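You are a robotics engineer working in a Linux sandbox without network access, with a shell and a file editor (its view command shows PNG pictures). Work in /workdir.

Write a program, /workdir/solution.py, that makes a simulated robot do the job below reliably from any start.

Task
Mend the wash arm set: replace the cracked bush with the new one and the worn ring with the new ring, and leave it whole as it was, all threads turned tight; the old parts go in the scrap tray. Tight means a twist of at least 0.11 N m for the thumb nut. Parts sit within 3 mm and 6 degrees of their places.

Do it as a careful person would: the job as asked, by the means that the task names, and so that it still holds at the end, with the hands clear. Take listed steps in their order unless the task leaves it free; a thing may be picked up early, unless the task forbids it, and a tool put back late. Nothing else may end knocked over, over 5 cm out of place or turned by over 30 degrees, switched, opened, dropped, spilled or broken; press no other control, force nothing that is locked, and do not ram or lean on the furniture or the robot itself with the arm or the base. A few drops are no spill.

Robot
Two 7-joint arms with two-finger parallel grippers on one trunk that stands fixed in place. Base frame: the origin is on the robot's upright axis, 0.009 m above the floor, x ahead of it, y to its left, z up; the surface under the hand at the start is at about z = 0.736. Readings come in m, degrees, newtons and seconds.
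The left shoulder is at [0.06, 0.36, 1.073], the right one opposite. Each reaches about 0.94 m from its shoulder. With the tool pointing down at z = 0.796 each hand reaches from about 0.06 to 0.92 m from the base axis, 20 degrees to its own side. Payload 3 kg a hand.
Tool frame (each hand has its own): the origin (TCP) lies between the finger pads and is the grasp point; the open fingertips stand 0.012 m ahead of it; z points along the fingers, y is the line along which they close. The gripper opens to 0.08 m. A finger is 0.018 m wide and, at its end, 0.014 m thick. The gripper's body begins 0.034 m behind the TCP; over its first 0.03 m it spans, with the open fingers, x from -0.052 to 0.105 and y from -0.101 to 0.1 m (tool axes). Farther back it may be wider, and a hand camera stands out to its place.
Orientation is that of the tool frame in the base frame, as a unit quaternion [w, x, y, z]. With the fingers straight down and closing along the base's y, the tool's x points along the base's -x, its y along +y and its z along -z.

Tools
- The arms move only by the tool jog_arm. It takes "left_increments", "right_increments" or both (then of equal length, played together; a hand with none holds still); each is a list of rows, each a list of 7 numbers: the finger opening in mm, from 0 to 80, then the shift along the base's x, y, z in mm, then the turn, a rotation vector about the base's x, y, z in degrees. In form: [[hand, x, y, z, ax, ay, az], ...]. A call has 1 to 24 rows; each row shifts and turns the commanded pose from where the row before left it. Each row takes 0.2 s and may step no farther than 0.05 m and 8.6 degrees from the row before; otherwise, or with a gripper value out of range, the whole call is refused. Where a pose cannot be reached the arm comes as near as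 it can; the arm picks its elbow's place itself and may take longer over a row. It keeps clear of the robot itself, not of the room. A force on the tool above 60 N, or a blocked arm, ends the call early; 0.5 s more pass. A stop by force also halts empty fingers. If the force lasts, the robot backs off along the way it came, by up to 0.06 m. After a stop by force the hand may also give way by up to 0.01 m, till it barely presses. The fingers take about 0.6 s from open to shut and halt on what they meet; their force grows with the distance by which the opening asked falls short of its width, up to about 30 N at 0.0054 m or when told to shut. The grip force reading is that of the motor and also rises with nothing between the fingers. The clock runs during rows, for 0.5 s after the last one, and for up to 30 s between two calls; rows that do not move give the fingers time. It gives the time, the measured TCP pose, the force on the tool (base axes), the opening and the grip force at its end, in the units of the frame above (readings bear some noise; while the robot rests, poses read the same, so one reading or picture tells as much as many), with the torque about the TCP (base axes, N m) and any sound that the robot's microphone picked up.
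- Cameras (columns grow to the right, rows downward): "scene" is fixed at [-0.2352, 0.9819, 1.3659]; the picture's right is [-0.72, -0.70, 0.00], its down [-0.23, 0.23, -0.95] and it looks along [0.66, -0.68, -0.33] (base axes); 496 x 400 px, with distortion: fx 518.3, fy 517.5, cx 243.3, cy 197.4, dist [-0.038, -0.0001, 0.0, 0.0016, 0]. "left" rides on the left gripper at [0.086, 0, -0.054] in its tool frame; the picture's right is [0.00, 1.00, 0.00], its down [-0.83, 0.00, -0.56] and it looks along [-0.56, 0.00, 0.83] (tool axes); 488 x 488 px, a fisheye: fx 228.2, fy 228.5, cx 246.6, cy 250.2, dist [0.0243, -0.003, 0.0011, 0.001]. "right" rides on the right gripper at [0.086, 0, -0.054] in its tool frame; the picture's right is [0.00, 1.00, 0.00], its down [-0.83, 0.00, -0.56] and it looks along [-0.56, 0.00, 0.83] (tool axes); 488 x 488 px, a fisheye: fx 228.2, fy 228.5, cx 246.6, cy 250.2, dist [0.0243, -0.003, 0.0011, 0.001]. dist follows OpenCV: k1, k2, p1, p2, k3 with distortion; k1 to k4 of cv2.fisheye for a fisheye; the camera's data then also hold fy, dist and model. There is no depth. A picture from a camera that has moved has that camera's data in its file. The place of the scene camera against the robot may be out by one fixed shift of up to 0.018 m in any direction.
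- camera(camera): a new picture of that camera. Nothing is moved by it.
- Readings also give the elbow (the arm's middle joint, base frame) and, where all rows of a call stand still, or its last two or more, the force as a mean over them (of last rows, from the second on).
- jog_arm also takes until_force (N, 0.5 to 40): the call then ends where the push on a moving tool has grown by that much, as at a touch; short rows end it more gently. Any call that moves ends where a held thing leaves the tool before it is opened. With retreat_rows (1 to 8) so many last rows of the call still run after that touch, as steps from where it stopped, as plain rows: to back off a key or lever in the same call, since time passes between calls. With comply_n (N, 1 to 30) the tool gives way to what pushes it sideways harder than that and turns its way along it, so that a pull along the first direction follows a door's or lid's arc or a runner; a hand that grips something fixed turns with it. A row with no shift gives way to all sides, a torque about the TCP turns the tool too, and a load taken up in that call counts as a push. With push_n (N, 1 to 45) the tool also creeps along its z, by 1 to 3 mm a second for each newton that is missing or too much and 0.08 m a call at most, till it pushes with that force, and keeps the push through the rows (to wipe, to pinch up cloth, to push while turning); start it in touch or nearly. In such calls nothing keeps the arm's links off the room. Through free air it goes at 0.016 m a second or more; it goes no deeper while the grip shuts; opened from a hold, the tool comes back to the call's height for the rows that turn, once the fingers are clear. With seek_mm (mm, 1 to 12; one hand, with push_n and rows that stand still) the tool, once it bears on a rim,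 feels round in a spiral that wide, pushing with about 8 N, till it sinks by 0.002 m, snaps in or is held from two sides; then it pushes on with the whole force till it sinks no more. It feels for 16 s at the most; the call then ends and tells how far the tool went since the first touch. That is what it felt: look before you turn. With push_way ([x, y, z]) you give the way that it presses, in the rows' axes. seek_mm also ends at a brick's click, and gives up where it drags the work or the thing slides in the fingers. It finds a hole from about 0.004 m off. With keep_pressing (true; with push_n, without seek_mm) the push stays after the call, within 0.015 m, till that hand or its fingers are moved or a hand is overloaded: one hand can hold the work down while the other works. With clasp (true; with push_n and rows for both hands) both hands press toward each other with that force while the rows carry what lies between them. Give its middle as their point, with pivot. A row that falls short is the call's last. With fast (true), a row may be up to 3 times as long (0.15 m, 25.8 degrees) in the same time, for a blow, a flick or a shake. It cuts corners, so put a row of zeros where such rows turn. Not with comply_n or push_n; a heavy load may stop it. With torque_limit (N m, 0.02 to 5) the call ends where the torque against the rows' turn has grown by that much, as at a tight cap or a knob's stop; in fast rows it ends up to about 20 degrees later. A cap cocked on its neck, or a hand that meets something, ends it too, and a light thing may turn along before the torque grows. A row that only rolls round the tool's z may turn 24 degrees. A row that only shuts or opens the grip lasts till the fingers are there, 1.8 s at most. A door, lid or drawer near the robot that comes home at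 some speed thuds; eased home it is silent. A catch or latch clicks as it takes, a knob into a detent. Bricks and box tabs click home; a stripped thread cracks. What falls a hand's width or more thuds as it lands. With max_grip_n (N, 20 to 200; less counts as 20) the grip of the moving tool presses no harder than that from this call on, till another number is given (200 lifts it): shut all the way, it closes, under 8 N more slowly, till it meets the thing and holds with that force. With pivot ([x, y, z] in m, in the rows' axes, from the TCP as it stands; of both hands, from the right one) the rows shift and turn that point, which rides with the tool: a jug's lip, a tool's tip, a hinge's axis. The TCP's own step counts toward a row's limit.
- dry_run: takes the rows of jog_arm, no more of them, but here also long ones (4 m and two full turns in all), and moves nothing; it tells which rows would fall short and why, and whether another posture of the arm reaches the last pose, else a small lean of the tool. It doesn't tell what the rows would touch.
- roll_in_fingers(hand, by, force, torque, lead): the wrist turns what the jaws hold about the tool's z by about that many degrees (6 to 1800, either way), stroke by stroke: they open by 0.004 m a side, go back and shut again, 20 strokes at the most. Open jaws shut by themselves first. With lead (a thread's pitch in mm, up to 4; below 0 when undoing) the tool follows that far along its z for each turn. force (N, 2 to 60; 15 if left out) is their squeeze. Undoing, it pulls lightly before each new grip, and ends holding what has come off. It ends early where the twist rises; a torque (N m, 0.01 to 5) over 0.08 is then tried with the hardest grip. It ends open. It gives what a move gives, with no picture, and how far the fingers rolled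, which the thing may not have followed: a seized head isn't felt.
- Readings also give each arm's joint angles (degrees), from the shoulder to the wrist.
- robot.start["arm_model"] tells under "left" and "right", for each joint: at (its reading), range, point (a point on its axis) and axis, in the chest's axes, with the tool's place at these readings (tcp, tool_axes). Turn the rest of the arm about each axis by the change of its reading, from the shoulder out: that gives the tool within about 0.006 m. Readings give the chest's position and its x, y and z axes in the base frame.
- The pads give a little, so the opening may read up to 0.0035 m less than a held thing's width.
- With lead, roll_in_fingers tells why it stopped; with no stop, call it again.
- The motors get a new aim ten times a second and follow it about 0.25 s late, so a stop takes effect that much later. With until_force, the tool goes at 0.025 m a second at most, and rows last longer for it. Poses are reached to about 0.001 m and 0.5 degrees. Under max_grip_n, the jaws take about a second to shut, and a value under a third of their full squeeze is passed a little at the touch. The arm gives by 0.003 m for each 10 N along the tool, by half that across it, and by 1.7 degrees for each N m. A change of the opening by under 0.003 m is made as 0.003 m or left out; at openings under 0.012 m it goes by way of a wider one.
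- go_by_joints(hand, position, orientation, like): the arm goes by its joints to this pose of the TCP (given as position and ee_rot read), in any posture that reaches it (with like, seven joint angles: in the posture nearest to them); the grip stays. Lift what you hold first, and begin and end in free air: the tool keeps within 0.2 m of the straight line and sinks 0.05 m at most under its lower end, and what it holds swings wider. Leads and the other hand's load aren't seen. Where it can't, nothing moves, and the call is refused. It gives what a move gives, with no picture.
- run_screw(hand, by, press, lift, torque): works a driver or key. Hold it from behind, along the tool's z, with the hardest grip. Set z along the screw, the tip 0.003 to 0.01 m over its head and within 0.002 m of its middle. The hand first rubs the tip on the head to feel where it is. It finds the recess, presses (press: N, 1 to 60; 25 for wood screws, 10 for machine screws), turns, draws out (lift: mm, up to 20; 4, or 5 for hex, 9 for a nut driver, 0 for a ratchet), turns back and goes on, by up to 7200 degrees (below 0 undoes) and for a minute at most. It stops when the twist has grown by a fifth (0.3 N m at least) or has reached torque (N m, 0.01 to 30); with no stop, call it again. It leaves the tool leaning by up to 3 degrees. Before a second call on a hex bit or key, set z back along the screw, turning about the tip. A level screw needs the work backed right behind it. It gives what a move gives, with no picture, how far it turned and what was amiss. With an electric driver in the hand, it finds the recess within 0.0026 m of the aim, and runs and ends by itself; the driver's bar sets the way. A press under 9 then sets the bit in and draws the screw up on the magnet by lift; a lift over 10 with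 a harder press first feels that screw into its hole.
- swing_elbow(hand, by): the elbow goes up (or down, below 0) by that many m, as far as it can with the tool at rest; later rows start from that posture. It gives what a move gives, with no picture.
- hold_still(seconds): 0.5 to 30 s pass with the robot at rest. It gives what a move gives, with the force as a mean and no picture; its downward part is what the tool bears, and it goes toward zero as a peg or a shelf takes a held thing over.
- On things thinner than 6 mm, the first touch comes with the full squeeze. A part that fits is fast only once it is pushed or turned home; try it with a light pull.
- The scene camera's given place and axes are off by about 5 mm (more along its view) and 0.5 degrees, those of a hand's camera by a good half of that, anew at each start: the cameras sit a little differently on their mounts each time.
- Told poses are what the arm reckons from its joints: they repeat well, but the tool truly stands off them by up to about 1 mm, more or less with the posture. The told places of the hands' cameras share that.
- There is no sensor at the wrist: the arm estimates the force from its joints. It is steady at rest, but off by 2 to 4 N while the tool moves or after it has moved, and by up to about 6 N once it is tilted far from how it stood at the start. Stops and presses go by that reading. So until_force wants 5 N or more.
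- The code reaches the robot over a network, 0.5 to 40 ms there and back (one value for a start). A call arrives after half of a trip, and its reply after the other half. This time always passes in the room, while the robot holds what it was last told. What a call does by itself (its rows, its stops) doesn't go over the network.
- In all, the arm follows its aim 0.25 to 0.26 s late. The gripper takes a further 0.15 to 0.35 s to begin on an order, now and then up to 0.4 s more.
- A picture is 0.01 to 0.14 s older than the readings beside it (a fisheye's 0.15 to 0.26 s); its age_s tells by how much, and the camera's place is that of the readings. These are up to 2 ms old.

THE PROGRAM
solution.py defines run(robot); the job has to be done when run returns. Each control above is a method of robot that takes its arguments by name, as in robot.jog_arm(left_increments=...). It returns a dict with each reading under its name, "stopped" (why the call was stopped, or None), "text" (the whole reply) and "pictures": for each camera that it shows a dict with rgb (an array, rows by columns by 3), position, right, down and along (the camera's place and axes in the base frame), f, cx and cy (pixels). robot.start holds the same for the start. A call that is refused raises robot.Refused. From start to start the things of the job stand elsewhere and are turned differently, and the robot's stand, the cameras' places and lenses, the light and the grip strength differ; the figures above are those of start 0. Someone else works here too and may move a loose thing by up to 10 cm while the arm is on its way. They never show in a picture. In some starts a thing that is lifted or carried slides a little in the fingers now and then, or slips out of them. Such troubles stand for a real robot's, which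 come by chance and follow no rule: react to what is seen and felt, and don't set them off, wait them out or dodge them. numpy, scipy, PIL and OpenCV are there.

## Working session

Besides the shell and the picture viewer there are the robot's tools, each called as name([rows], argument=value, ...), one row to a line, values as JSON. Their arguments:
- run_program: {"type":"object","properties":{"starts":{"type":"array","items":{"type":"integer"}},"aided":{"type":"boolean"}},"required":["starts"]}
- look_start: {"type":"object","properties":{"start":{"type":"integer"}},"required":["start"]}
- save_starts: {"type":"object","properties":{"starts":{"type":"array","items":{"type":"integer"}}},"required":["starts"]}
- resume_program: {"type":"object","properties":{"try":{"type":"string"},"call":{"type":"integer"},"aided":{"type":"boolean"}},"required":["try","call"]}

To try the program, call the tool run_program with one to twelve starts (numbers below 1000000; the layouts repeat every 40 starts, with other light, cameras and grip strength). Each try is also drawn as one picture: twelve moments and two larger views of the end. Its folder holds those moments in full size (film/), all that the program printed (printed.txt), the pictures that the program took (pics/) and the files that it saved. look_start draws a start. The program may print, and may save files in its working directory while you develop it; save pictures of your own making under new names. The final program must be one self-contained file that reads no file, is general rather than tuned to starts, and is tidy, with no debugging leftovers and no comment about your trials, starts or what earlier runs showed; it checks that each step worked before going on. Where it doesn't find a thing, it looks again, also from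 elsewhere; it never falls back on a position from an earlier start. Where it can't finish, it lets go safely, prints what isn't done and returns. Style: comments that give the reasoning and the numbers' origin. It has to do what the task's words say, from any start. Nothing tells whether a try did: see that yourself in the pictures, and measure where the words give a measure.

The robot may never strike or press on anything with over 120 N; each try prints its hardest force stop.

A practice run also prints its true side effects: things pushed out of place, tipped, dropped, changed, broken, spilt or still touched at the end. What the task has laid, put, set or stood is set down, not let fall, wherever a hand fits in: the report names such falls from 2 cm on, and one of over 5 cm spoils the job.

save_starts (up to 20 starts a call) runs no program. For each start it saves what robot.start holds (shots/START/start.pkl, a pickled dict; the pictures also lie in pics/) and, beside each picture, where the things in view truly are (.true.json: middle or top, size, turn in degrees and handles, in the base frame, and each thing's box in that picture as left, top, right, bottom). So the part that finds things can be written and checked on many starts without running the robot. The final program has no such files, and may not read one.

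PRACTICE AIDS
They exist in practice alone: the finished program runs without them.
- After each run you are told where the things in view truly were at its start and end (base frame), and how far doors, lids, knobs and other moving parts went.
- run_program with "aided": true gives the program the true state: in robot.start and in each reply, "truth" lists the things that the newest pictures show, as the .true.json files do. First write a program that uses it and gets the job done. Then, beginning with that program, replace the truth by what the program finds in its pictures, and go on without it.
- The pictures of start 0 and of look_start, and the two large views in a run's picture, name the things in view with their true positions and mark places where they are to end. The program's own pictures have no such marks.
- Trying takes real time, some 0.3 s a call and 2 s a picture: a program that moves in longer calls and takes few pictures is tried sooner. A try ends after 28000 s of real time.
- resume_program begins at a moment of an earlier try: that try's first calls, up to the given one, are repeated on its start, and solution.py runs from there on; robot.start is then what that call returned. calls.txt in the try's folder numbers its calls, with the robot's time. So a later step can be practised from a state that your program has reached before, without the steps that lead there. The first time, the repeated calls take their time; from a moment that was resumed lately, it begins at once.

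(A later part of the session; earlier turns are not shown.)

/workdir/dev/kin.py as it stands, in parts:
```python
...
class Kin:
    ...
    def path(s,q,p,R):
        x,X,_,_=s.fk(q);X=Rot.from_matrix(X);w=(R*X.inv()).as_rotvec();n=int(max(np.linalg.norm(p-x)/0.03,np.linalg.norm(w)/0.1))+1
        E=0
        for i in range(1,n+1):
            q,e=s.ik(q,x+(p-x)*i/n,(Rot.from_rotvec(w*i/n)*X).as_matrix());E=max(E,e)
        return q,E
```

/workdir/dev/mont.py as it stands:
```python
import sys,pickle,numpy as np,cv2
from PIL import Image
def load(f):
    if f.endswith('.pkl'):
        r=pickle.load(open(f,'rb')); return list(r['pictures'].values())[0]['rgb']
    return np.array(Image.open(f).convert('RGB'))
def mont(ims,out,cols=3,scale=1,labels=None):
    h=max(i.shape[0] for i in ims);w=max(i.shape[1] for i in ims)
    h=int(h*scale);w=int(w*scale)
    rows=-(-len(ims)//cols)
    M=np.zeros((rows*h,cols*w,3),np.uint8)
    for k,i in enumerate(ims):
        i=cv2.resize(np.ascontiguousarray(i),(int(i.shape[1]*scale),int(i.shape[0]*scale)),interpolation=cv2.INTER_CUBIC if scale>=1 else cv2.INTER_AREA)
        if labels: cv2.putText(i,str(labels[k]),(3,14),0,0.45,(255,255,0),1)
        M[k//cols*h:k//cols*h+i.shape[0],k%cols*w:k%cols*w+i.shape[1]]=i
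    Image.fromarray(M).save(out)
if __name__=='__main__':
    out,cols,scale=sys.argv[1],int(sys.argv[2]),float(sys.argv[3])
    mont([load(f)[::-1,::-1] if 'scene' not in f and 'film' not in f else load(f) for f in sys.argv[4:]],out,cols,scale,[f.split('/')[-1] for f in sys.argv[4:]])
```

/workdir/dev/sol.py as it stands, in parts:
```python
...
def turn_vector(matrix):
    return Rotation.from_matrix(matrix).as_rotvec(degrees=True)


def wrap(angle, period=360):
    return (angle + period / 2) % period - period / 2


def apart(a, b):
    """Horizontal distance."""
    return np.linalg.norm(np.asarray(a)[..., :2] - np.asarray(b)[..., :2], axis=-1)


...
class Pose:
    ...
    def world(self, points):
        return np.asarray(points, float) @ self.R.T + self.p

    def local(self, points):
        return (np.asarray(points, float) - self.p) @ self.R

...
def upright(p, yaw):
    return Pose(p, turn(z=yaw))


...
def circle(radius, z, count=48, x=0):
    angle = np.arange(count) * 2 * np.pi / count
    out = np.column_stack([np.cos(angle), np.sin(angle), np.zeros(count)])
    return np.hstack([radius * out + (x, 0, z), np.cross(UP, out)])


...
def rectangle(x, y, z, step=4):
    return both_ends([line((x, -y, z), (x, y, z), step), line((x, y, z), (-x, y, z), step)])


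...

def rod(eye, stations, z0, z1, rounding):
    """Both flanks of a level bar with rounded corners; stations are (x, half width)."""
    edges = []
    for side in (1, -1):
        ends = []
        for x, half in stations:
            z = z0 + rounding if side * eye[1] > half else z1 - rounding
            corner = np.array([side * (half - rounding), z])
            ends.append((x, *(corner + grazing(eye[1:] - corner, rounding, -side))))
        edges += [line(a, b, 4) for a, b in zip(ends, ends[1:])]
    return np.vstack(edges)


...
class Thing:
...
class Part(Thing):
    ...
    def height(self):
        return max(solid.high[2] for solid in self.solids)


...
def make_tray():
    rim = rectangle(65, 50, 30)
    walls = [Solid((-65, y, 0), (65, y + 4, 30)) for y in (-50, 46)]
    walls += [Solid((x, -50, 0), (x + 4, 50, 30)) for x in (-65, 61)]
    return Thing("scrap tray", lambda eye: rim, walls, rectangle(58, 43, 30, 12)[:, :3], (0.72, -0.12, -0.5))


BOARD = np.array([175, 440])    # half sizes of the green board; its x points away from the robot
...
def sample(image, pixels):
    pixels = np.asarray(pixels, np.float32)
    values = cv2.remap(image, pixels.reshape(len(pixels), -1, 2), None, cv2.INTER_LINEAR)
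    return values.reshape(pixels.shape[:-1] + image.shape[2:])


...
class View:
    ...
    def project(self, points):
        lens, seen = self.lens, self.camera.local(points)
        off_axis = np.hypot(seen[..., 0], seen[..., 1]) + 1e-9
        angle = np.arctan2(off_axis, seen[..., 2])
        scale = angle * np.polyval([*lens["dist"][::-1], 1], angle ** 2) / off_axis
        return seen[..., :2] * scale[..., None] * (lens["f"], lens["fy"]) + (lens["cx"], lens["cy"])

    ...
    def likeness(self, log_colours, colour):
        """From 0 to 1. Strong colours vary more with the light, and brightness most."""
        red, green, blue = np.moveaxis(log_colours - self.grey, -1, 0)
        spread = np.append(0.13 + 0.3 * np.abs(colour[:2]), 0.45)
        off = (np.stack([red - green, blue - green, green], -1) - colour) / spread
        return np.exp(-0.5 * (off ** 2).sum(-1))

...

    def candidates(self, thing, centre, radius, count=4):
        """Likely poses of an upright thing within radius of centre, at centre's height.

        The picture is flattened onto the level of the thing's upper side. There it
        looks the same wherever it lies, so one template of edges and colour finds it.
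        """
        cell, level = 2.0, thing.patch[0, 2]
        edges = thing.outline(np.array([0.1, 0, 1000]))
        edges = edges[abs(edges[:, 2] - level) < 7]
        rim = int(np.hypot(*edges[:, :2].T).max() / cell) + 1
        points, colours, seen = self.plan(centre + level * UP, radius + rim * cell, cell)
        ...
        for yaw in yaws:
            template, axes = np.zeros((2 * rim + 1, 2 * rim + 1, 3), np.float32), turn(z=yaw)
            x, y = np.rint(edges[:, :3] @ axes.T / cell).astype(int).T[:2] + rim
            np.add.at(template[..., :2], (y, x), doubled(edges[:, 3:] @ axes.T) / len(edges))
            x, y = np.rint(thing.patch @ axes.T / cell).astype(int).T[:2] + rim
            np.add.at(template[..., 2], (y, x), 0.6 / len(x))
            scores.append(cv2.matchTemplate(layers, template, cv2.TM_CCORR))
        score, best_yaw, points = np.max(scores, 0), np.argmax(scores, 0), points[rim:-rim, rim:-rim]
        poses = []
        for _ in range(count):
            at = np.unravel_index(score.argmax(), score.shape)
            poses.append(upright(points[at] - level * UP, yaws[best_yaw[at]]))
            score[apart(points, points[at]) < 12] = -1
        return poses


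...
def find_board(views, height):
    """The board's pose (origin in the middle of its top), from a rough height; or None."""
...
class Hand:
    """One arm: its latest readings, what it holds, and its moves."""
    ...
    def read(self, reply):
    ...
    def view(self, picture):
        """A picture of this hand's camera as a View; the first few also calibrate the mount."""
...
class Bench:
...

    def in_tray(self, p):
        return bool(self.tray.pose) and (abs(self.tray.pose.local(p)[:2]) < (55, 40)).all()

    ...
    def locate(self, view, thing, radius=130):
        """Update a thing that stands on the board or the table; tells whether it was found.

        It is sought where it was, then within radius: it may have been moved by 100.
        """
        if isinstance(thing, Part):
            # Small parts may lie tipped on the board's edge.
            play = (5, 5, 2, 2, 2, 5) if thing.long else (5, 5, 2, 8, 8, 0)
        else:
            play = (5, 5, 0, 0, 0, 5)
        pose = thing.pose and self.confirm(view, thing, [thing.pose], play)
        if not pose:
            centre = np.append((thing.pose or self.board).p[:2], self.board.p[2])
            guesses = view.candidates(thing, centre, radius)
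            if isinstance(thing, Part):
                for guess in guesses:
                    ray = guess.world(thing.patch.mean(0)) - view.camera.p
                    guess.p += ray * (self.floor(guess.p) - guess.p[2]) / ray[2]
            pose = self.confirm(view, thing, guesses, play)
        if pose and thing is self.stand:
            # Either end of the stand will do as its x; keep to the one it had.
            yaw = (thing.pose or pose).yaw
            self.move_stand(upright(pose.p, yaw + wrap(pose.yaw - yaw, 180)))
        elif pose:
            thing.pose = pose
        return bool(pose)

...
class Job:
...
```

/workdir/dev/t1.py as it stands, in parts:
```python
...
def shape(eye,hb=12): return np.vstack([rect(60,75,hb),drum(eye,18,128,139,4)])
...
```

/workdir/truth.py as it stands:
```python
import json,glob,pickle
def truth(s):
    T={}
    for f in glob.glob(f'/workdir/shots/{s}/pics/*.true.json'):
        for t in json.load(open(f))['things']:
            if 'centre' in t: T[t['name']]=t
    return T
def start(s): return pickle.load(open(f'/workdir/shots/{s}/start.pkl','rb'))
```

View /workdir/start0/pics/000_left.png

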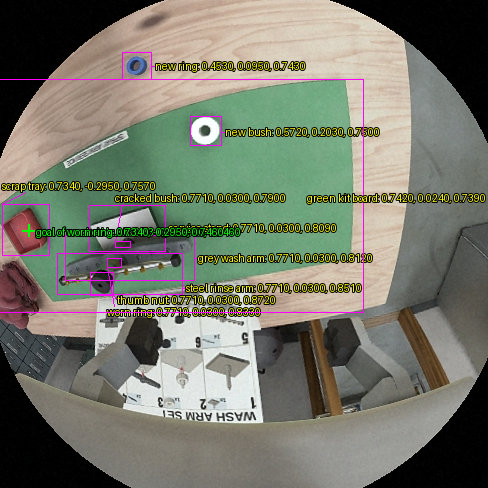

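```bash
cd /workdir/dev; python3 - <<'E'
s=open('sol.py').read()
s=s.replace('''    def candidates(self, thing, centre, radius, count=4):
        """Likely poses of an upright thing within radius of centre, at centre's height.
''','''    def candidates(self, thing, centre, radius, allowed, count=4):
        """Likely poses of an upright thing at allowed places within radius of centre, at centre's height.
''')
s=s.replace('''        poses = []
        for _ in range(count):
            at = np.unravel''','''        score[~allowed(points)] = -1
        poses = []
        for _ in range(count):
            at = np.unravel''')
s=s.replace('''            guesses = view.candidates(thing, centre, radius)
''','''            guesses = view.candidates(thing, centre, radius, lambda p: self.board.local(p)[..., 0] < BOARD[0])
''')
open('sol.py','w').write(s)
E
python3 o1.py
```

```text
 0 fing 0.92 0.91 board [-2.2 -1.2 -1.3] 0.1 0.75/0.27 | stand v0 2.4 0.78 |  tray v0 6.6 0.78 |  bush v0 1.4 0.92 |  ring v0 2.2 0.96 4.6s
 1 fing 0.87 0.90 board [-1.4 -0.6 -1.3] 0.2 0.66/0.40 | stand v0 2.7 0.66 |  tray v0 2.5 0.64 |  bush v0 2.8 0.82 |  ring v0 2.5 0.79 4.2s
 2 fing 0.91 0.86 board [-1.9 -1.8 -3.2] 0.5 0.60/0.28 | stand v0 3.0 0.67 |  tray v0 3.1 0.78 |  bush v0 2.2 0.81 |  ring v0 3.5 0.93 4.1s
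 3 fing 0.95 0.93 board [-1.2  1.  -0.9] -0.3 0.74/0.24 | stand v0 3.4 0.65 |  tray v0 4.3 0.82 |  bush v0 2.5 0.78 |  ring v0 2.6 0.94 4.0s
 4 fing 0.96 0.90 board [-2.1 -0.6 -1.9] 0.3 0.67/0.27 | stand v0 2.9 0.69 |  tray v0 23.6 0.66 |  bush v0 0.8 0.77 |  ring v0 0.8 0.79 4.0s
 5 fing 0.91 0.94 board [-2.9 -2.3 -2.6] -0.3 0.71/0.35 | stand v0 0.3 0.75 |  tray v0 0.6 0.79 |  bush v0 0.7 0.82 |  ring v0 0.2 0.71 4.1s
 6 fing 0.92 0.91 board [-0.1 -1.7 -1.3] 0.1 0.56/0.27 | stand v0 2.0 0.59 |  tray v0 3.8 0.74 |  bush v0 8.0 0.78 |  ring v0 2.3 0.74 4.5s
 7 fing 0.84 0.89 board [-0.5 -2.4  0. ] 0.2 0.68/0.48 | stand v0 2.9 0.69 |  tray v0 0.6 0.71 |  bush v0 4.6 0.84 |  ring v0 4.3 0.81 4.8s
 8 fing 0.87 0.95 board [-6.3 -0.7 -0.6] -0.2 0.71/0.45 | stand v0 5.8 0.72 |  bush v0 4.0 0.82 |  ring v0 2.0 0.69 4.8s
 9 fing 0.87 0.95 board [ 1.1 -2.8 -1.9] -0.1 0.68 | stand v0 2.5 0.68 |  tray v0 4.3 0.73 |  bush v0 4.7 0.80 |  ring v0 3.3 0.80 4.7s
10 fing 0.93 0.93 board [-0.2  0.3 -1.3] 0.5 0.79/0.22 | stand v0 0.8 0.61 |  tray v0 2.7 0.77 |  bush v0 2.1 0.85 |  ring v0 0.4 0.85 4.8s
11 fing 0.89 0.92 board [-1.9 -1.1 -1.8] -0.3 0.81/0.46 | stand v0 2.4 0.72 |  tray v0 4.1 0.72 |  bush v0 2.1 0.76 |  ring v0 1.4 0.69 4.8s
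12 fing 0.85 0.92 board [ 0.7  0.6 -2. ] 0.3 0.58/0.29 | stand v0 1.2 0.68 |  tray v0 2.9 0.72 |  bush v0 1.6 0.84 |  ring v0 2.8 0.92 4.9s
13 fing 0.95 0.91 board [-2.5 -1.3 -2.7] -0.2 0.84 | stand v0 2.0 0.61 |  tray v0 4.9 0.71 |  bush v0 2.4 0.79 |  ring v0 1.6 0.88 4.9s
14 fing 0.92 0.94 board [-3.5 -2.8 -2.9] 0.3 0.75/0.26 | stand v0 5.4 0.67 |  tray v0 7.9 0.86 |  bush v0 3.7 0.79 |  ring v0 4.5 0.88 5.0s
15 fing 0.84 0.87 board [-0.7  0.8 -2.7] 0.1 0.57/0.35 | stand v0 3.6 0.58 |  tray v0 2.7 0.82 |  bush v0 6.5 0.70 |  ring v0 6.7 0.74 4.9s
16 fing 0.89 0.88 board [-2.5  0.2 -2. ] -0.5 0.77/0.35 | stand v0 2.4 0.63 |  tray v0 4.5 0.84 |  bush v0 0.2 0.90 |  ring v0 2.8 0.87 5.1s
17 fing 0.87 0.90 board [-4.1 -5.   0.1] -0.0 0.79/0.36 | stand v0 4.5 0.70 |  tray v0 5.0 0.74 |  bush v0 3.7 0.74 |  ring v0 2.6 0.71 5.0s
18 fing 0.81 0.91 board [-0.9 -0.7 -1.1] 0.6 0.73 | stand v0 0.1 0.71 |  tray v0 1.7 0.68 |  bush v0 1.0 0.82 |  ring v0 0.9 0.73 5.0s
19 fing 0.91 0.91 board [-2.3  1.3 -1.8] 0.2 0.66/0.33 | stand v0 4.0 0.61 |  tray v0 4.9 0.71 |  bush v0 6.5 0.77 |  ring v0 4.5 0.87 5.0s
20 fing 0.94 0.93 board [-1.9 -1.2 -2. ] 0.2 0.75/0.39 | stand v0 3.2 0.63 |  tray v0 5.0 0.78 |  bush v0 1.8 0.79 |  ring v0 3.3 0.94 5.0s
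21 fing 0.92 0.93 board [-2.8 -1.2 -2.2] -0.4 0.80/0.43 | stand v0 2.9 0.63 |  tray v0 5.9 0.82 |  bush v0 2.2 0.76 |  ring v0 1.6 0.79 4.9s
22 fing 0.93 0.93 board [-1.8 -0.5 -1.1] 0.6 0.73/0.36 | stand v0 0.6 0.77 |  tray v0 1.3 0.68 |  bush v0 1.3 0.86 |  ring v0 0.8 0.77 4.9s
23 fing 0.90 0.96 board [-1.1 -2.  -1.4] -0.0 0.73/0.27 | stand v0 3.2 0.63 |  tray v0 2.0 0.84 |  bush v0 3.0 0.94 |  ring v0 5.3 0.57 4.9s
24 fing 0.91 0.92 board [ 0.3  0.1 -1.3] -0.5 0.66/0.44 | stand v0 1.2 0.71 |  tray v0 12.6 0.77 |  bush v0 0.8 0.83 |  ring v0 2.2 0.70 4.9s
25 fing 0.83 0.93 board [-3.6  0.1 -2.9] 0.1 0.85/0.29 | stand v0 2.8 0.65 |  tray v0 4.5 0.68 |  bush v0 2.7 0.75 |  ring v0 1.6 0.77 5.0s
26 fing 0.91 0.91 board [-0.2 -1.6 -1.2] 0.1 0.67/0.22 | stand v0 3.2 0.65 |  tray v0 5.8 0.83 |  bush v0 1.2 0.81 |  ring v0 0.6 0.86 5.1s
27 fing 0.86 0.86 board [-0.7 -1.2 -2.1] -0.1 0.62/0.40 | stand v0 0.6 0.68 |  tray v0 11.7 0.72 |  bush v0 7.2 0.89 |  ring v0 1.3 0.82 4.9s
28 fing 0.92 0.91 board [ 1.1 -0.8 -0.2] -0.0 0.65 | stand v0 4.7 0.73 |  tray v1 3.0 0.74 |  bush v0 6.9 0.87 |  ring v0 5.0 0.87 8.5s
29 fing 0.93 0.94 board [-0.5 -1.3 -1.7] 0.3 0.73/0.37 | stand v0 2.3 0.67 |  tray v0 1.4 0.84 |  bush v0 2.6 0.85 |  ring v0 0.8 0.89 5.0s
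30 fing 0.91 0.95 board [-1.1 -1.8 -3.3] 0.0 0.74/0.31 | stand v0 3.6 0.68 |  tray v0 44.2 0.63 |  bush v0 2.2 0.76 |  ring v0 3.2 0.71 5.0s
31 fing 0.86 0.92 board [-0.5 -2.4 -1.9] -0.3 0.77/0.47 | stand v0 361.3 0.46 |  tray v0 13.2 0.72 |  bush v0 4.7 0.61 |  ring v0 2.2 0.81 5.0s
32 fing 0.92 0.94 board [-1.2 -1.2 -1.3] -0.1 0.82/0.28 | stand v0 1.2 0.62 |  tray v0 19.2 0.62 |  bush v0 3.2 0.73 |  ring v0 6.0 0.54 4.9s
33 fing 0.89 0.91 board [-2.3  2.2  1.3] 0.5 0.57/0.40 | stand v0 4.7 0.79 |  tray v0 7.5 0.79 |  bush v0 3.3 0.90 |  ring v0 3.5 0.93 4.7s
34 fing 0.87 0.93 board [-0.9 -1.4 -2.2] -0.1 0.79/0.37 | stand v0 1.1 0.66 |  tray v0 4.9 0.66 |  bush v0 1.8 0.77 |  ring v0 2.4 0.70 4.7s
35 fing 0.91 0.92 board [-3.3 -0.3 -1. ] 0.4 0.67/0.36 | stand v0 4.5 0.70 |  tray v0 4.4 0.72 |  bush v0 2.8 0.84 |  ring v0 2.7 0.87 4.6s
36 fing 0.85 0.93 board [-1.9 -2.9 -1.1] -0.2 0.79/0.23 | stand v0 3.5 0.59 |  tray v0 5.5 0.68 |  bush v0 3.9 0.74 |  ring v0 5.1 0.67 4.6s
37 fing 0.88 0.95 board [-0.  -1.8 -1.1] 0.4 0.67/0.32 | stand v0 4.9 0.65 |  tray v0 6.5 0.73 |  bush v0 2.3 0.74 |  ring v0 1.5 0.75 4.5s
38 fing 0.89 0.93 board [-2.3 -0.9 -0.4] 0.0 0.83/0.29 | stand v0 2.5 0.65 |  tray v0 4.0 0.58 |  bush v1 2.9 0.87 |  ring v0 1.1 0.81 4.9s
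39 fing 0.91 0.93 board [ 1.4  0.3 -2.7] 0.7 0.67/0.46 | stand v0 1.6 0.71 |  tray v0 4.7 0.79 |  bush v0 2.8 0.87 |  ring v0 2.9 0.89 4.6s
```

```bash
cd /workdir/dev; cat > dr.py <<'E'
"drawing helpers for sol views"
import numpy as np,cv2
def overlay(rgb,view,items,scale=2,flip=True,crop=None):
    im=cv2.resize(np.ascontiguousarray(rgb),None,fx=scale,fy=scale,interpolation=cv2.INTER_CUBIC);allp=[]
    for outline,pose,col in items:
        e=outline(pose.local(view.camera.p));px=(view.project(pose.world(e[:,:3]))+.5)*scale-.5;allp.append(px)
        for u,v in px:
            if abs(u)<1e5 and abs(v)<1e5: cv2.circle(im,(int(u*8),int(v*8)),6,col,-1,cv2.LINE_AA,3)
    if crop:
        c=np.clip(allp[0].mean(0),crop/2,im.shape[0]-crop/2).astype(int);im=im[c[1]-crop//2:c[1]+crop//2,c[0]-crop//2:c[0]+crop//2]
    return im[::-1,::-1] if flip else im
E
cat > o2.py <<'E'
import sys;sys.path.insert(0,'..')
from truth import *
from sol import *
from dr import *
from mont import mont
class Fake:
    def __init__(s,n): s.start=start(n)
ims=[]
for s in map(int,sys.argv[1:]):
    r=Fake(s);H=[Hand(r,k) for k in('left','right')]
    V=[h.view(r.start['pictures'][h.side]) for h in H];b=find_board(V,750);B=Bench(b);V.sort(key=lambda v:apart(v.camera.p,b.p))
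    for th,rad in((B.stand,300),(B.tray,480)): any(B.locate(v,th,rad) for v in V)
    ims.append(overlay(V[0].lens['rgb'],V[0],[(t.outline,t.pose,(255,255,0)) for t in (B.stand,B.tray)],1.5))
mont(ims,'/tmp/a.png',2)
E
python3 o2.py 31 30 4 32
```

```text
(no output)
```

View /tmp/a.png

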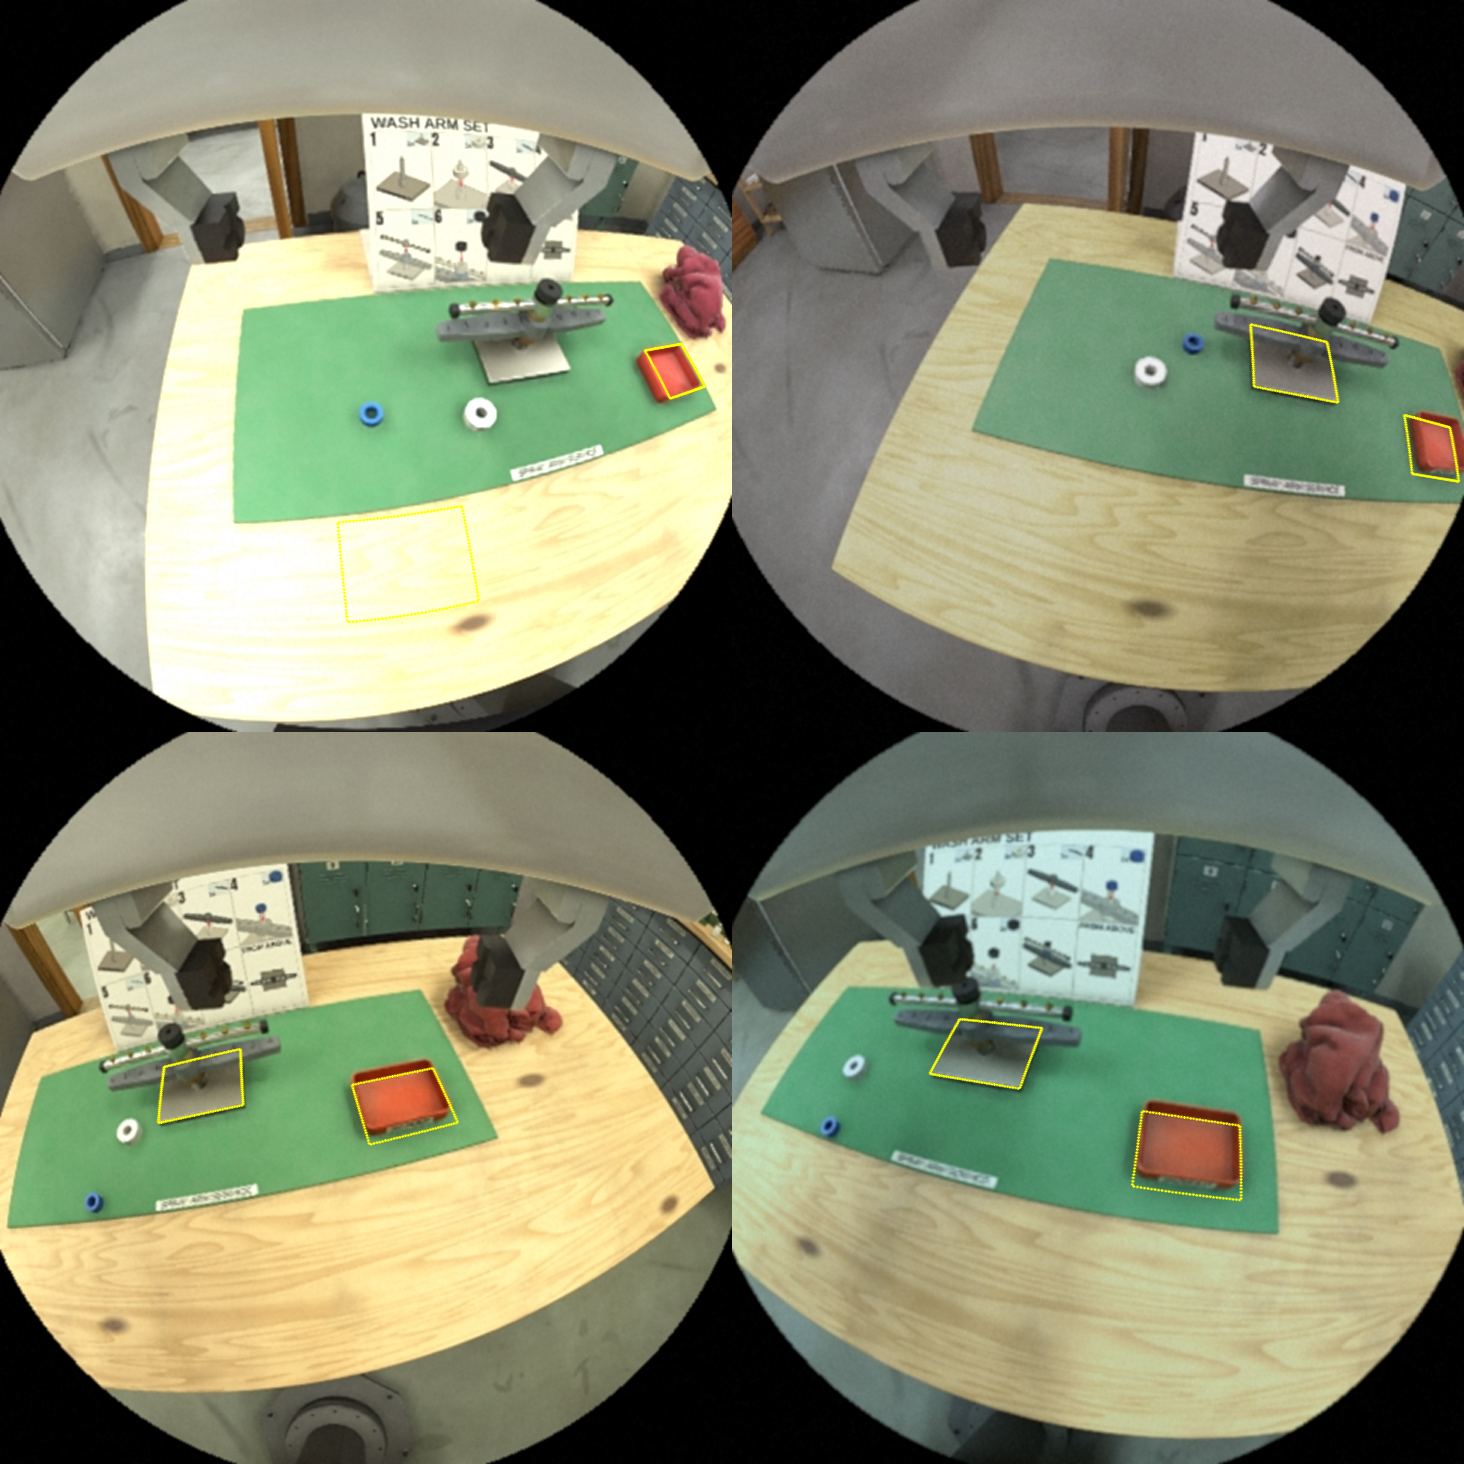

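```bash
cd /workdir; df -h . | tail -1; ls runs | tail -3; d=runs/011_start28; ls $d | head -30; ls $d/pics | head; cat $d/pics/001*.json | head -c 900; echo; head -5 $d/calls.txt | cut -c1-300; python3 -c "
import pickle,glob
r=pickle.load(open(sorted(glob.glob('runs/011_start28/*.pkl'))[0],'rb'))
print(r.keys());print(r['all'] if isinstance(r['all'],list) else list(r['all'].items())[:12]);print({k:v for k,v in list(r['pictures'].values())[0].items() if k!='rgb'})"; nproc; free -g
```

```text
/dev/vda        252G  2.4G   79G   3% /
011_start28
011_start8
011_start9
001_scene.pkl
002_survey.pkl
003_setA.pkl
004_setA.pkl
005_setA.pkl
006_setA.pkl
007_setA.pkl
008_A.pkl
009_setB.pkl
010_setB.pkl
011_setB.pkl
012_setB.pkl
013_setB.pkl
014_B.pkl
015_B30.pkl
016_B0.pkl
017_C.pkl
018_front.pkl
019_side.pkl
020_lean.pkl
021_leanlie.pkl
022_leangrip.pkl
023_leanheld.pkl
024_after.pkl
calls.txt
dry.pk
film
film.png
log.txt
pics
000_left.json
000_left.png
000_right.json
000_right.png
000_scene.json
000_scene.png
002_scene.json
002_scene.png
005_left.json
005_left.png

1 2.8 s jog_arm
2 2.8 s camera
3 4.9 s jog_arm
4 6.4 s jog_arm
5 6.4 s camera
dict_keys(['stopped', 'text', 'taken', 'truth', 'pictures', 'p', 'R', 'opening', 'side', 'all'])
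[('new bush', {'name': 'new bush', 'centre': [0.531, 0.279, 0.755], 'size': [0.042, 0.042, 0.016], 'yaw': 121.0, 'tilt': 0, 'foot_top_z': [0.747, 0.763]}), ('grey wash arm', {'name': 'grey wash arm', 'centre': [0.834, 0.148, 0.823], 'size': [0.3, 0.05, 0.028], 'yaw': -79.0, 'tilt': 0, 'foot_top_z': [0.809, 0.837]}), ('new ring', {'name': 'new ring', 'centre': [0.691, 0.292, 0.76], 'size': [0.03, 0.03, 0.014], 'yaw': -43.0, 'tilt': 0, 'foot_top_z': [0.753, 0.767]}), ('steel rinse arm', {'name': 'steel rinse arm', 'centre': [0.834, 0.148, 0.862], 'size': [0.28, 0.036, 0.022], 'yaw': -79.0, 'tilt': 0, 'foot_top_z': [0.851, 0.873]}), ('thumb nut', {'name': 'thumb nut', 'centre': [0.834, 0.148, 0.883], 'size': [0.036, 0.036, 0.018], 'yaw': -79.0, 'tilt': 0, 'foot_top_z': [0.874, 0.892]}), ('cracked bush', {'name': 'cracked bush', 'centre': [0.834, 0.148, 0.801], 'size': [0.042, 0.042, 0.016], 'yaw': -79.0, 'tilt': 0, 'foot_top_z': [0.793, 0.809]}), ('worn ring', {'name': 'worn ring', 'centre': [0.834, 0.148, 0.844], 'size': [0.03, 0.03, 0.014], 'yaw': -79.0, 'tilt': 0, 'foot_top_z': [0.837, 0.851]}), ('scrap tray', {'name': 'scrap tray', 'centre': [0.789, -0.176, 0.768], 'size': [0.13, 0.1, 0.03], 'yaw': -79.0, 'tilt': 0, 'foot_top_z': [0.753, 0.783]})]
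{'position': array([-0.0665,  0.002 ,  1.503 ]), 'right': array([ 1.950e-02, -9.998e-01,  1.000e-04]), 'down': array([-0.6987, -0.0137, -0.7153]), 'along': array([ 0.7152,  0.0139, -0.6988]), 'f': 251.6, 'cx': 243.3, 'cy': 197.4, 'fy': 251.3, 'dist': array([-0.038 , -0.0001,  0.    ,  0.0016,  0.    ]), 'model': 'radial', 'age_s': 0.044}
2
               total        used        free      shared  buff/cache   available
Mem:               3           0           3           0           0           3
Swap:              0           0           0cat: 'runs/011_start28/pics/001*.json': No such file or directory
```

```bash
cd /workdir; ls runs/009_start28/*.pkl | xargs -n1 basename | tr '\n' ' '; cat runs/011_start28/pics/005_left.json | head -c 700; python3 -c "
import pickle,glob
r=pickle.load(open('runs/011_start28/002_survey.pkl','rb'))
print(r['taken']);print([t['name'] for t in r['truth']]); print([t for t in r['truth'] if 'stand' in t['name']])"
```

```text
001_nutA.pkl 002_nutB.pkl 003_nutC.pkl 004_st.pkl 005_st.pkl 006_st.pkl 007_st.pkl 008_st.pkl 009_roll.pkl 010_roll.pkl 011_roll.pkl 012_roll.pkl 013_roll.pkl 014_nutheld.pkl 015_nutpark.pkl 016_rinse.pkl 017_rinseheld.pkl 018_rinsepark.pkl 019_ring.pkl 020_ringheld.pkl 021_ringpark.pkl 022_wash.pkl 023_wash.pkl 024_wash.pkl 025_wash.pkl 026_washgrip.pkl 027_washheld.pkl 028_washin.pkl 029_washheld.pkl 030_washin.pkl 031_washheld.pkl 032_washin.pkl 033_washheld.pkl 034_washin.pkl 035_washheld.pkl 036_washpark.pkl 037_bush.pkl 038_bush.pkl 039_bush.pkl 040_bush.pkl 041_bushheld.pkl 042_bushpark.pkl 043_newbush.pkl 044_newbushheld.pkl 045_bushover.pkl 046_bushin.pkl 047_bushover.pkl 048_bushin.pkl 049_bushover.pkl 050_bushin.pkl 051_bushset.pkl 052_washlie.pkl 053_washheld.pkl 054_washset.pkl 055_lie.pkl 056_held.pkl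 057_over.pkl 058_in.pkl 059_set.pkl 060_lie.pkl 061_held.pkl 062_over.pkl 063_in.pkl 064_set.pkl 065_lie.pkl 066_held.pkl 067_over.pkl 068_in.pkl 069_roll.pkl 070_roll.pkl 071_roll.pkl 072_roll.pkl 073_roll.pkl 074_roll.pkl 075_roll.pkl 076_end.pkl {"position": [0.6899, 0.1199, 1.0371], "right": [-0.1872, 0.9823, 0.0001], "down": [0.8114, 0.1546, 0.5637], "along": [0.5536, 0.1056, -0.826], "f": 228.2, "cx": 246.6, "cy": 250.2, "fy": 228.5, "dist": [0.0243, -0.003, 0.0011, 0.001], "model": "fisheye", "age_s": 0.224}
['new bush', 'grey wash arm', 'new ring', 'steel rinse arm', 'thumb nut', 'cracked bush', 'worn ring', 'scrap tray', 'service stand', 'green kit board', 'wash arm leaflet', 'scrap tray']
[{'name': 'service stand', 'centre': [0.834, 0.148, 0.82], 'size': [0.15, 0.12, 0.133], 'yaw': -79.0, 'tilt': 0, 'foot_top_z': [0.753, 0.886]}]
```

```bash
cd /workdir/dev; cat > foot.py <<'E'


# ================= DEV ONLY: recorder =================
import pickle as _pk, traceback as _tb, builtins as _bi
np.set_printoptions(suppress=True, precision=1, linewidth=220)
_L = open("log.txt", "w", buffering=1); _S = {"t": 0, "n": 0, "truth": {}, "job": None, "views": [], "ops": [], "depth": 0}
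_TN = {"stand": "service stand"}
def _log(*a): _bi.print(f"{_S['t']:6.1f} #{_S['n']:<3d}", " " * _S["depth"], *a, file=_L)
def print(*a):
    _log("PRINT", *a); _bi.print(f"[{_S['t']:.0f}]", *a)
def _pp(p): return None if p is None else (p.p.copy(), p.R.copy())
def _snap():
    j = _S["job"]; b = j and j.bench
    if not b: return None
    return dict(board=_pp(b.board), poses={t.name: _pp(t.pose) for t in b.things}, stack=[t.name for t in b.stack],
                held={h.side: (h.part.name, _pp(h.hold)) for h in j.hands if h.part})
def _err(thing, pose):
    t = _S["truth"].get(_TN.get(thing.name, thing.name))
    if not t or pose is None: return ""
    h = max(s.high[2] for s in thing.solids)
    e = pose.world((0, 0, h / 2)) - 1000 * np.array(t["centre"])
    return f"err {e}" + (f" yaw {wrap(pose.yaw - t['yaw'], 180):.1f}" if thing.long else "") + f" tilt {pose.tilt:.1f}/{t['tilt']}" + ("" if t["n"] == _S["n"] else " (old)") + (" !!" if np.abs(e).max() > 4 else "")
class _Rec:
    def __init__(s, r):
        s.r, s.Refused, s.start = r, r.Refused, r.start; s.note(r.start)
    def note(s, rep):
        _S["t"] = rep.get("time", _S["t"])
        if rep.get("pictures"):
            for t in rep.get("truth") or []:
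                if "centre" in t and "size" in t: _S["truth"][t["name"]] = dict(t, n=_S["n"])
            for k, p in rep["pictures"].items(): p["id"] = f"{_S['n']:03d}_{k}"
    def __getattr__(s, name):
        def f(**k):
            try: rep = getattr(s.r, name)(**k)
            except s.Refused as e:
                _log("REFUSED", name, k, e); raise
            _S["n"] += 1; s.note(rep)
            side = k.get("hand") or next((x for x in ("left", "right") if x + "_increments" in k), None)
            opts = {a: b for a, b in k.items() if "increments" not in a}
            if name == "dry_run":
                if "every row" not in rep["text"]: _log("dry", side, rep["text"][:110].replace("\n", " "))
            elif side:
                rows = np.array(k.get(side + "_increments", [[0] * 7]))
                _log(name[:4], side[0], len(rows), rows[:, 1:].sum(0), opts or "", "->", 1000 * np.array(rep[side + "_position"]), f"o {1000 * rep[side + '_opening']:.1f}",
                     "F", np.array(rep[side + "_contact_force"]), "M", [round(float(x), 2) for x in rep[side + "_moment"]], (rep.get("stopped") or "")[:160], rep.get("heard") or "",
                     [x for x in rep if "reach" in x] or "")
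            return rep
        return f
def _wrap(cls, name, after=None):
    old = getattr(cls, name)
    def new(self, *a, **k):
        if not after: _log(">", name, *[getattr(x, "name", getattr(x, "side", x if isinstance(x, (int, float)) else "")) for x in a])
        _S["depth"] += 1; snap = _snap() if after else None; t0 = time.process_time()
        try: r = old(self, *a, **k)
        finally: _S["depth"] -= 1
        if after: after(self, a, k, r, snap, time.process_time() - t0)
        return r
    setattr(cls, name, new)
for _n in ("survey calibrate search recover reach_for descend lift pick_up set_down carry_to lay_down thread straddle_nut unscrew screw_on "
           "lay_aside lay_ready scrap mount line_up withdraw take_off inspect").split():
    if hasattr(Job, _n): _wrap(Job, _n)
_fits = []; _fit0 = fit
def fit(*a, **k):
    r = _fit0(*a, **k); _fits.append(r); return r
def _a_view(self, a, k, v, snap, dt):
    v.index = len(_S["views"])
    _S["views"].append(dict(pic={x: y for x, y in a[0].items() if x != "rgb"}, png=cv2.imencode(".png", np.asarray(a[0]["rgb"], np.uint8))[1], tool=_pp(self.tool), opening=self.opening,
                            mount=_pp(self.mount), side=self.side, truth=dict(_S["truth"]), snap=snap, n=_S["n"], t=_S["t"]))
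    _log(f"view {v.index} {self.side}", *(["mount", self.mount.p, np.round(turn_vector(self.mount.R), 2).tolist()] if v.index < 8 else []))
_wrap(Hand, "view", _a_view)
def _a_confirm(self, a, k, r, snap, dt):
    view, thing, guesses = a[:3]; pose = getattr(r, "pose", r)
    m = [f for f in _fits if pose is not None and f.pose is pose]
    _log(f"see {thing.name} v{view.index} g{len(guesses)}", f"m {m[0].match:.2f} vis {m[0].visible:.2f} {pose.p} {_err(thing, pose)}" if m else f"NONE {[(round(float(f.match), 2), round(float(f.visible), 2)) for f in _fits[-len(guesses):]]}", f"{dt:.2f}s")
    _S["ops"].append(dict(view=view.index, thing=thing.name, guesses=[_pp(g) for g in guesses], play=a[3], result=_pp(pose), snap=snap, caller=_tb.extract_stack()[-3].name)); _fits.clear()
_wrap(Bench, "confirm", _a_confirm)
_init0 = Job.__init__
def _init(self, robot): _init0(self, robot); _S["job"] = self
Job.__init__ = _init
_run0 = run
def run(robot):
    try: _run0(_Rec(robot))
    except Exception:
        _log(_tb.format_exc()); _bi.print(_tb.format_exc()[-600:])
    finally:
        _log("cpu", time.process_time()); _pk.dump(dict(views=_S["views"], ops=_S["ops"]), open("rec.pkl", "wb"))
E
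cat > mk.sh <<'E'
cat /workdir/dev/sol.py /workdir/dev/foot.py > /workdir/solution.py && python3 -m py_compile /workdir/solution.py && rm -rf /workdir/__pycache__ && echo built
E
python3 mont.py /tmp/a.png 3 1 ../runs/009_start28/{021_ringpark,042_bushpark,015_nutpark,022_wash,052_washlie,018_rinsepark}.pkl
```

```text
(no output)
```

View /tmp/a.png

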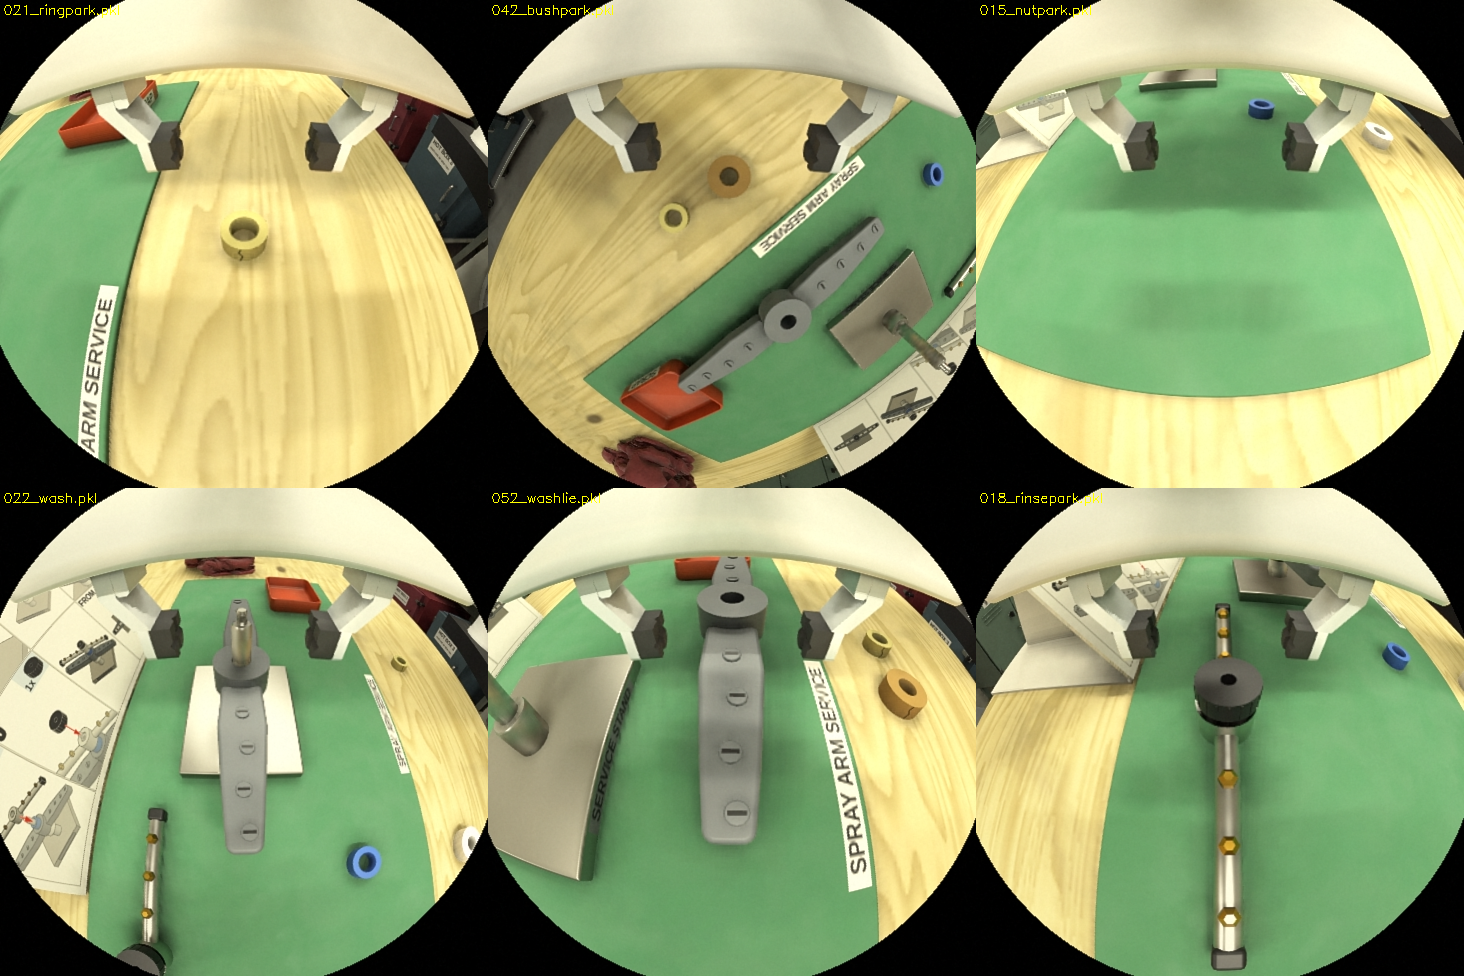

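```bash
cd /workdir/dev; python3 - <<'E'
s=open('sol.py').read()
s=s.replace('''def rod(eye, stations''','''def crate(eye, x, y, z):
    """An open box: its rim and the near side of its foot."""
    foot = rectangle(x, y, 0)
    return np.vstack([rectangle(x, y, z), foot[np.cross(eye - foot[:, :3], foot[:, 3:])[:, 2] > 0]])


def rod(eye, stations''')
s=s.replace('''    rim = rectangle(65, 50, 30)
''','')
s=s.replace('''Thing("scrap tray", lambda eye: rim, walls, rectangle(58, 43, 30, 12)[:, :3], (0.72, -0.12, -0.5))''','''Thing("scrap tray", lambda eye: crate(eye, 65, 50, 30), walls,
                 rectangle(58, 43, 30, 12)[:, :3], (0.72, -0.12, -0.5))''')
s=s.replace('''lambda p: self.board.local(p)[..., 0] < BOARD[0])''','''lambda p: self.may_lie_at(thing, p))''')
s=s.replace('''    def in_tray(self, p):''','''    def may_lie_at(self, thing, p):
        """Stand and tray are on the board; parts may also lie before or beside it."""
        local = self.board.local(p)[..., :2]
        return local[..., 0] < BOARD[0] if isinstance(thing, Part) else (abs(local) < BOARD).all(-1)

    def in_tray(self, p):''')
open('sol.py','w').write(s)
E
cat > o3.py <<'E'
import sys;sys.path.insert(0,'..')
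from truth import *
from sol import *
from dr import *
from mont import mont
np.set_printoptions(suppress=True,precision=2,linewidth=220)
class Fake:
    def __init__(s,n): s.start=start(n)
ims=[]
for s in map(int,sys.argv[1:]):
    r=Fake(s);H=[Hand(r,k) for k in('left','right')];T=truth(s)['scrap tray'];tp=upright(1000*np.array(T['centre'])-[0,0,15],T['yaw'])
    V=[h.view(r.start['pictures'][h.side]) for h in H];b=find_board(V,750);B=Bench(b);V.sort(key=lambda v:apart(v.camera.p,b.p));v=V[0];th=B.tray
    for g in v.candidates(th,b.p,480,lambda p:B.may_lie_at(th,p))+[tp]:
        f=fit([v],th.outline,g,(5,5,0,0,0,5),th.solids);lc=sample(v.log,v.project(f.pose.world(th.patch)));c=np.median(lc-v.grey,0)
        print(s,g.p-tp.p,f.pose.p-tp.p,round(f.match,2),round(f.visible,2),v.likeness(lc,th.colour).mean().round(2),np.array([c[0]-c[1],c[2]-c[1],c[1]]))
    ims.append(overlay(v.lens['rgb'],v,[(th.outline,f.pose,(255,255,0))],4,crop=400))
mont(ims,'/tmp/a.png',4)
E
python3 o3.py 31 30 4 32
```

```text
31 [-3.83 -2.58 -1.88] [-0.87 -9.66 -1.88] 0.57 1.0 0.52 [ 0.64 -0.13 -0.67]
31 [-9.83 31.42 -1.88] [-6.6  29.19 -1.88] 0.46 1.0 0.42 [ 0.76 -0.16 -0.92]
31 [ 4.17  7.42 -1.88] [-0.87 -8.97 -1.88] 0.56 1.0 0.53 [ 0.63 -0.14 -0.66]
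31 [  6.17 -10.58  -1.88] [ -0.56 -10.9   -1.88] 0.58 1.0 0.49 [ 0.64 -0.11 -0.68]
31 [0. 0. 0.] [-1.94 -7.59  0.  ] 0.58 1.0 0.5 [ 0.64 -0.11 -0.67]
30 [-11.71  42.21  -3.3 ] [-11.76  42.61  -3.3 ] 0.46 0.94 0.34 [-0.07 -0.23 -0.48]
30 [ 2.29 38.21 -3.3 ] [ 0.41 39.29 -3.3 ] 0.42 0.97 0.32 [ 0.33 -0.3  -0.6 ]
30 [-13.71  30.21  -3.3 ] [-14.76  32.44  -3.3 ] 0.42 0.88 0.38 [ 0.2  -0.21 -0.61]
30 [ 2.29 50.21 -3.3 ] [ 0.88 41.64 -3.3 ] 0.4 0.98 0.31 [ 0.28 -0.28 -0.56]
30 [0. 0. 0.] [-6.7  -0.49  0.  ] 0.62 0.74 0.37 [ 0.61 -0.28 -0.7 ]
4 [ 0.04 -2.34 -1.89] [-4.56 -0.74 -1.89] 0.52 1.0 0.24 [ 1.08 -0.7  -1.24]
4 [-19.96  -4.34  -1.89] [-22.97  -5.44  -1.89] 0.49 1.0 0.34 [ 0.3  -0.21 -0.45]
4 [-23.96   7.66  -1.89] [-25.98   6.28  -1.89] 0.52 1.0 0.3 [-0.02 -0.22 -0.45]
4 [-3.96  9.66 -1.89] [-4.53 -0.61 -1.89] 0.52 1.0 0.24 [ 1.08 -0.7  -1.25]
4 [0. 0. 0.] [-6.05 -0.5   0.  ] 0.5 1.0 0.24 [ 1.05 -0.67 -1.19]
32 [ 3.1  -2.82 -1.26] [-1.9   0.65 -1.26] 0.58 1.0 0.25 [ 1.06 -0.55 -1.09]
32 [-16.9    1.18  -1.26] [-18.8    3.67  -1.26] 0.48 1.0 0.34 [ 0.46 -0.21 -0.5 ]
32 [-12.9   15.18  -1.26] [-10.1   13.35  -1.26] 0.27 1.0 0.26 [ 0.42 -0.25 -0.55]
32 [-0.9   9.18 -1.26] [-1.94  0.76 -1.26] 0.57 1.0 0.24 [ 1.06 -0.55 -1.09]
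32 [0. 0. 0.] [-2.79  1.    0.  ] 0.55 1.0 0.24 [ 1.06 -0.55 -1.08]
```

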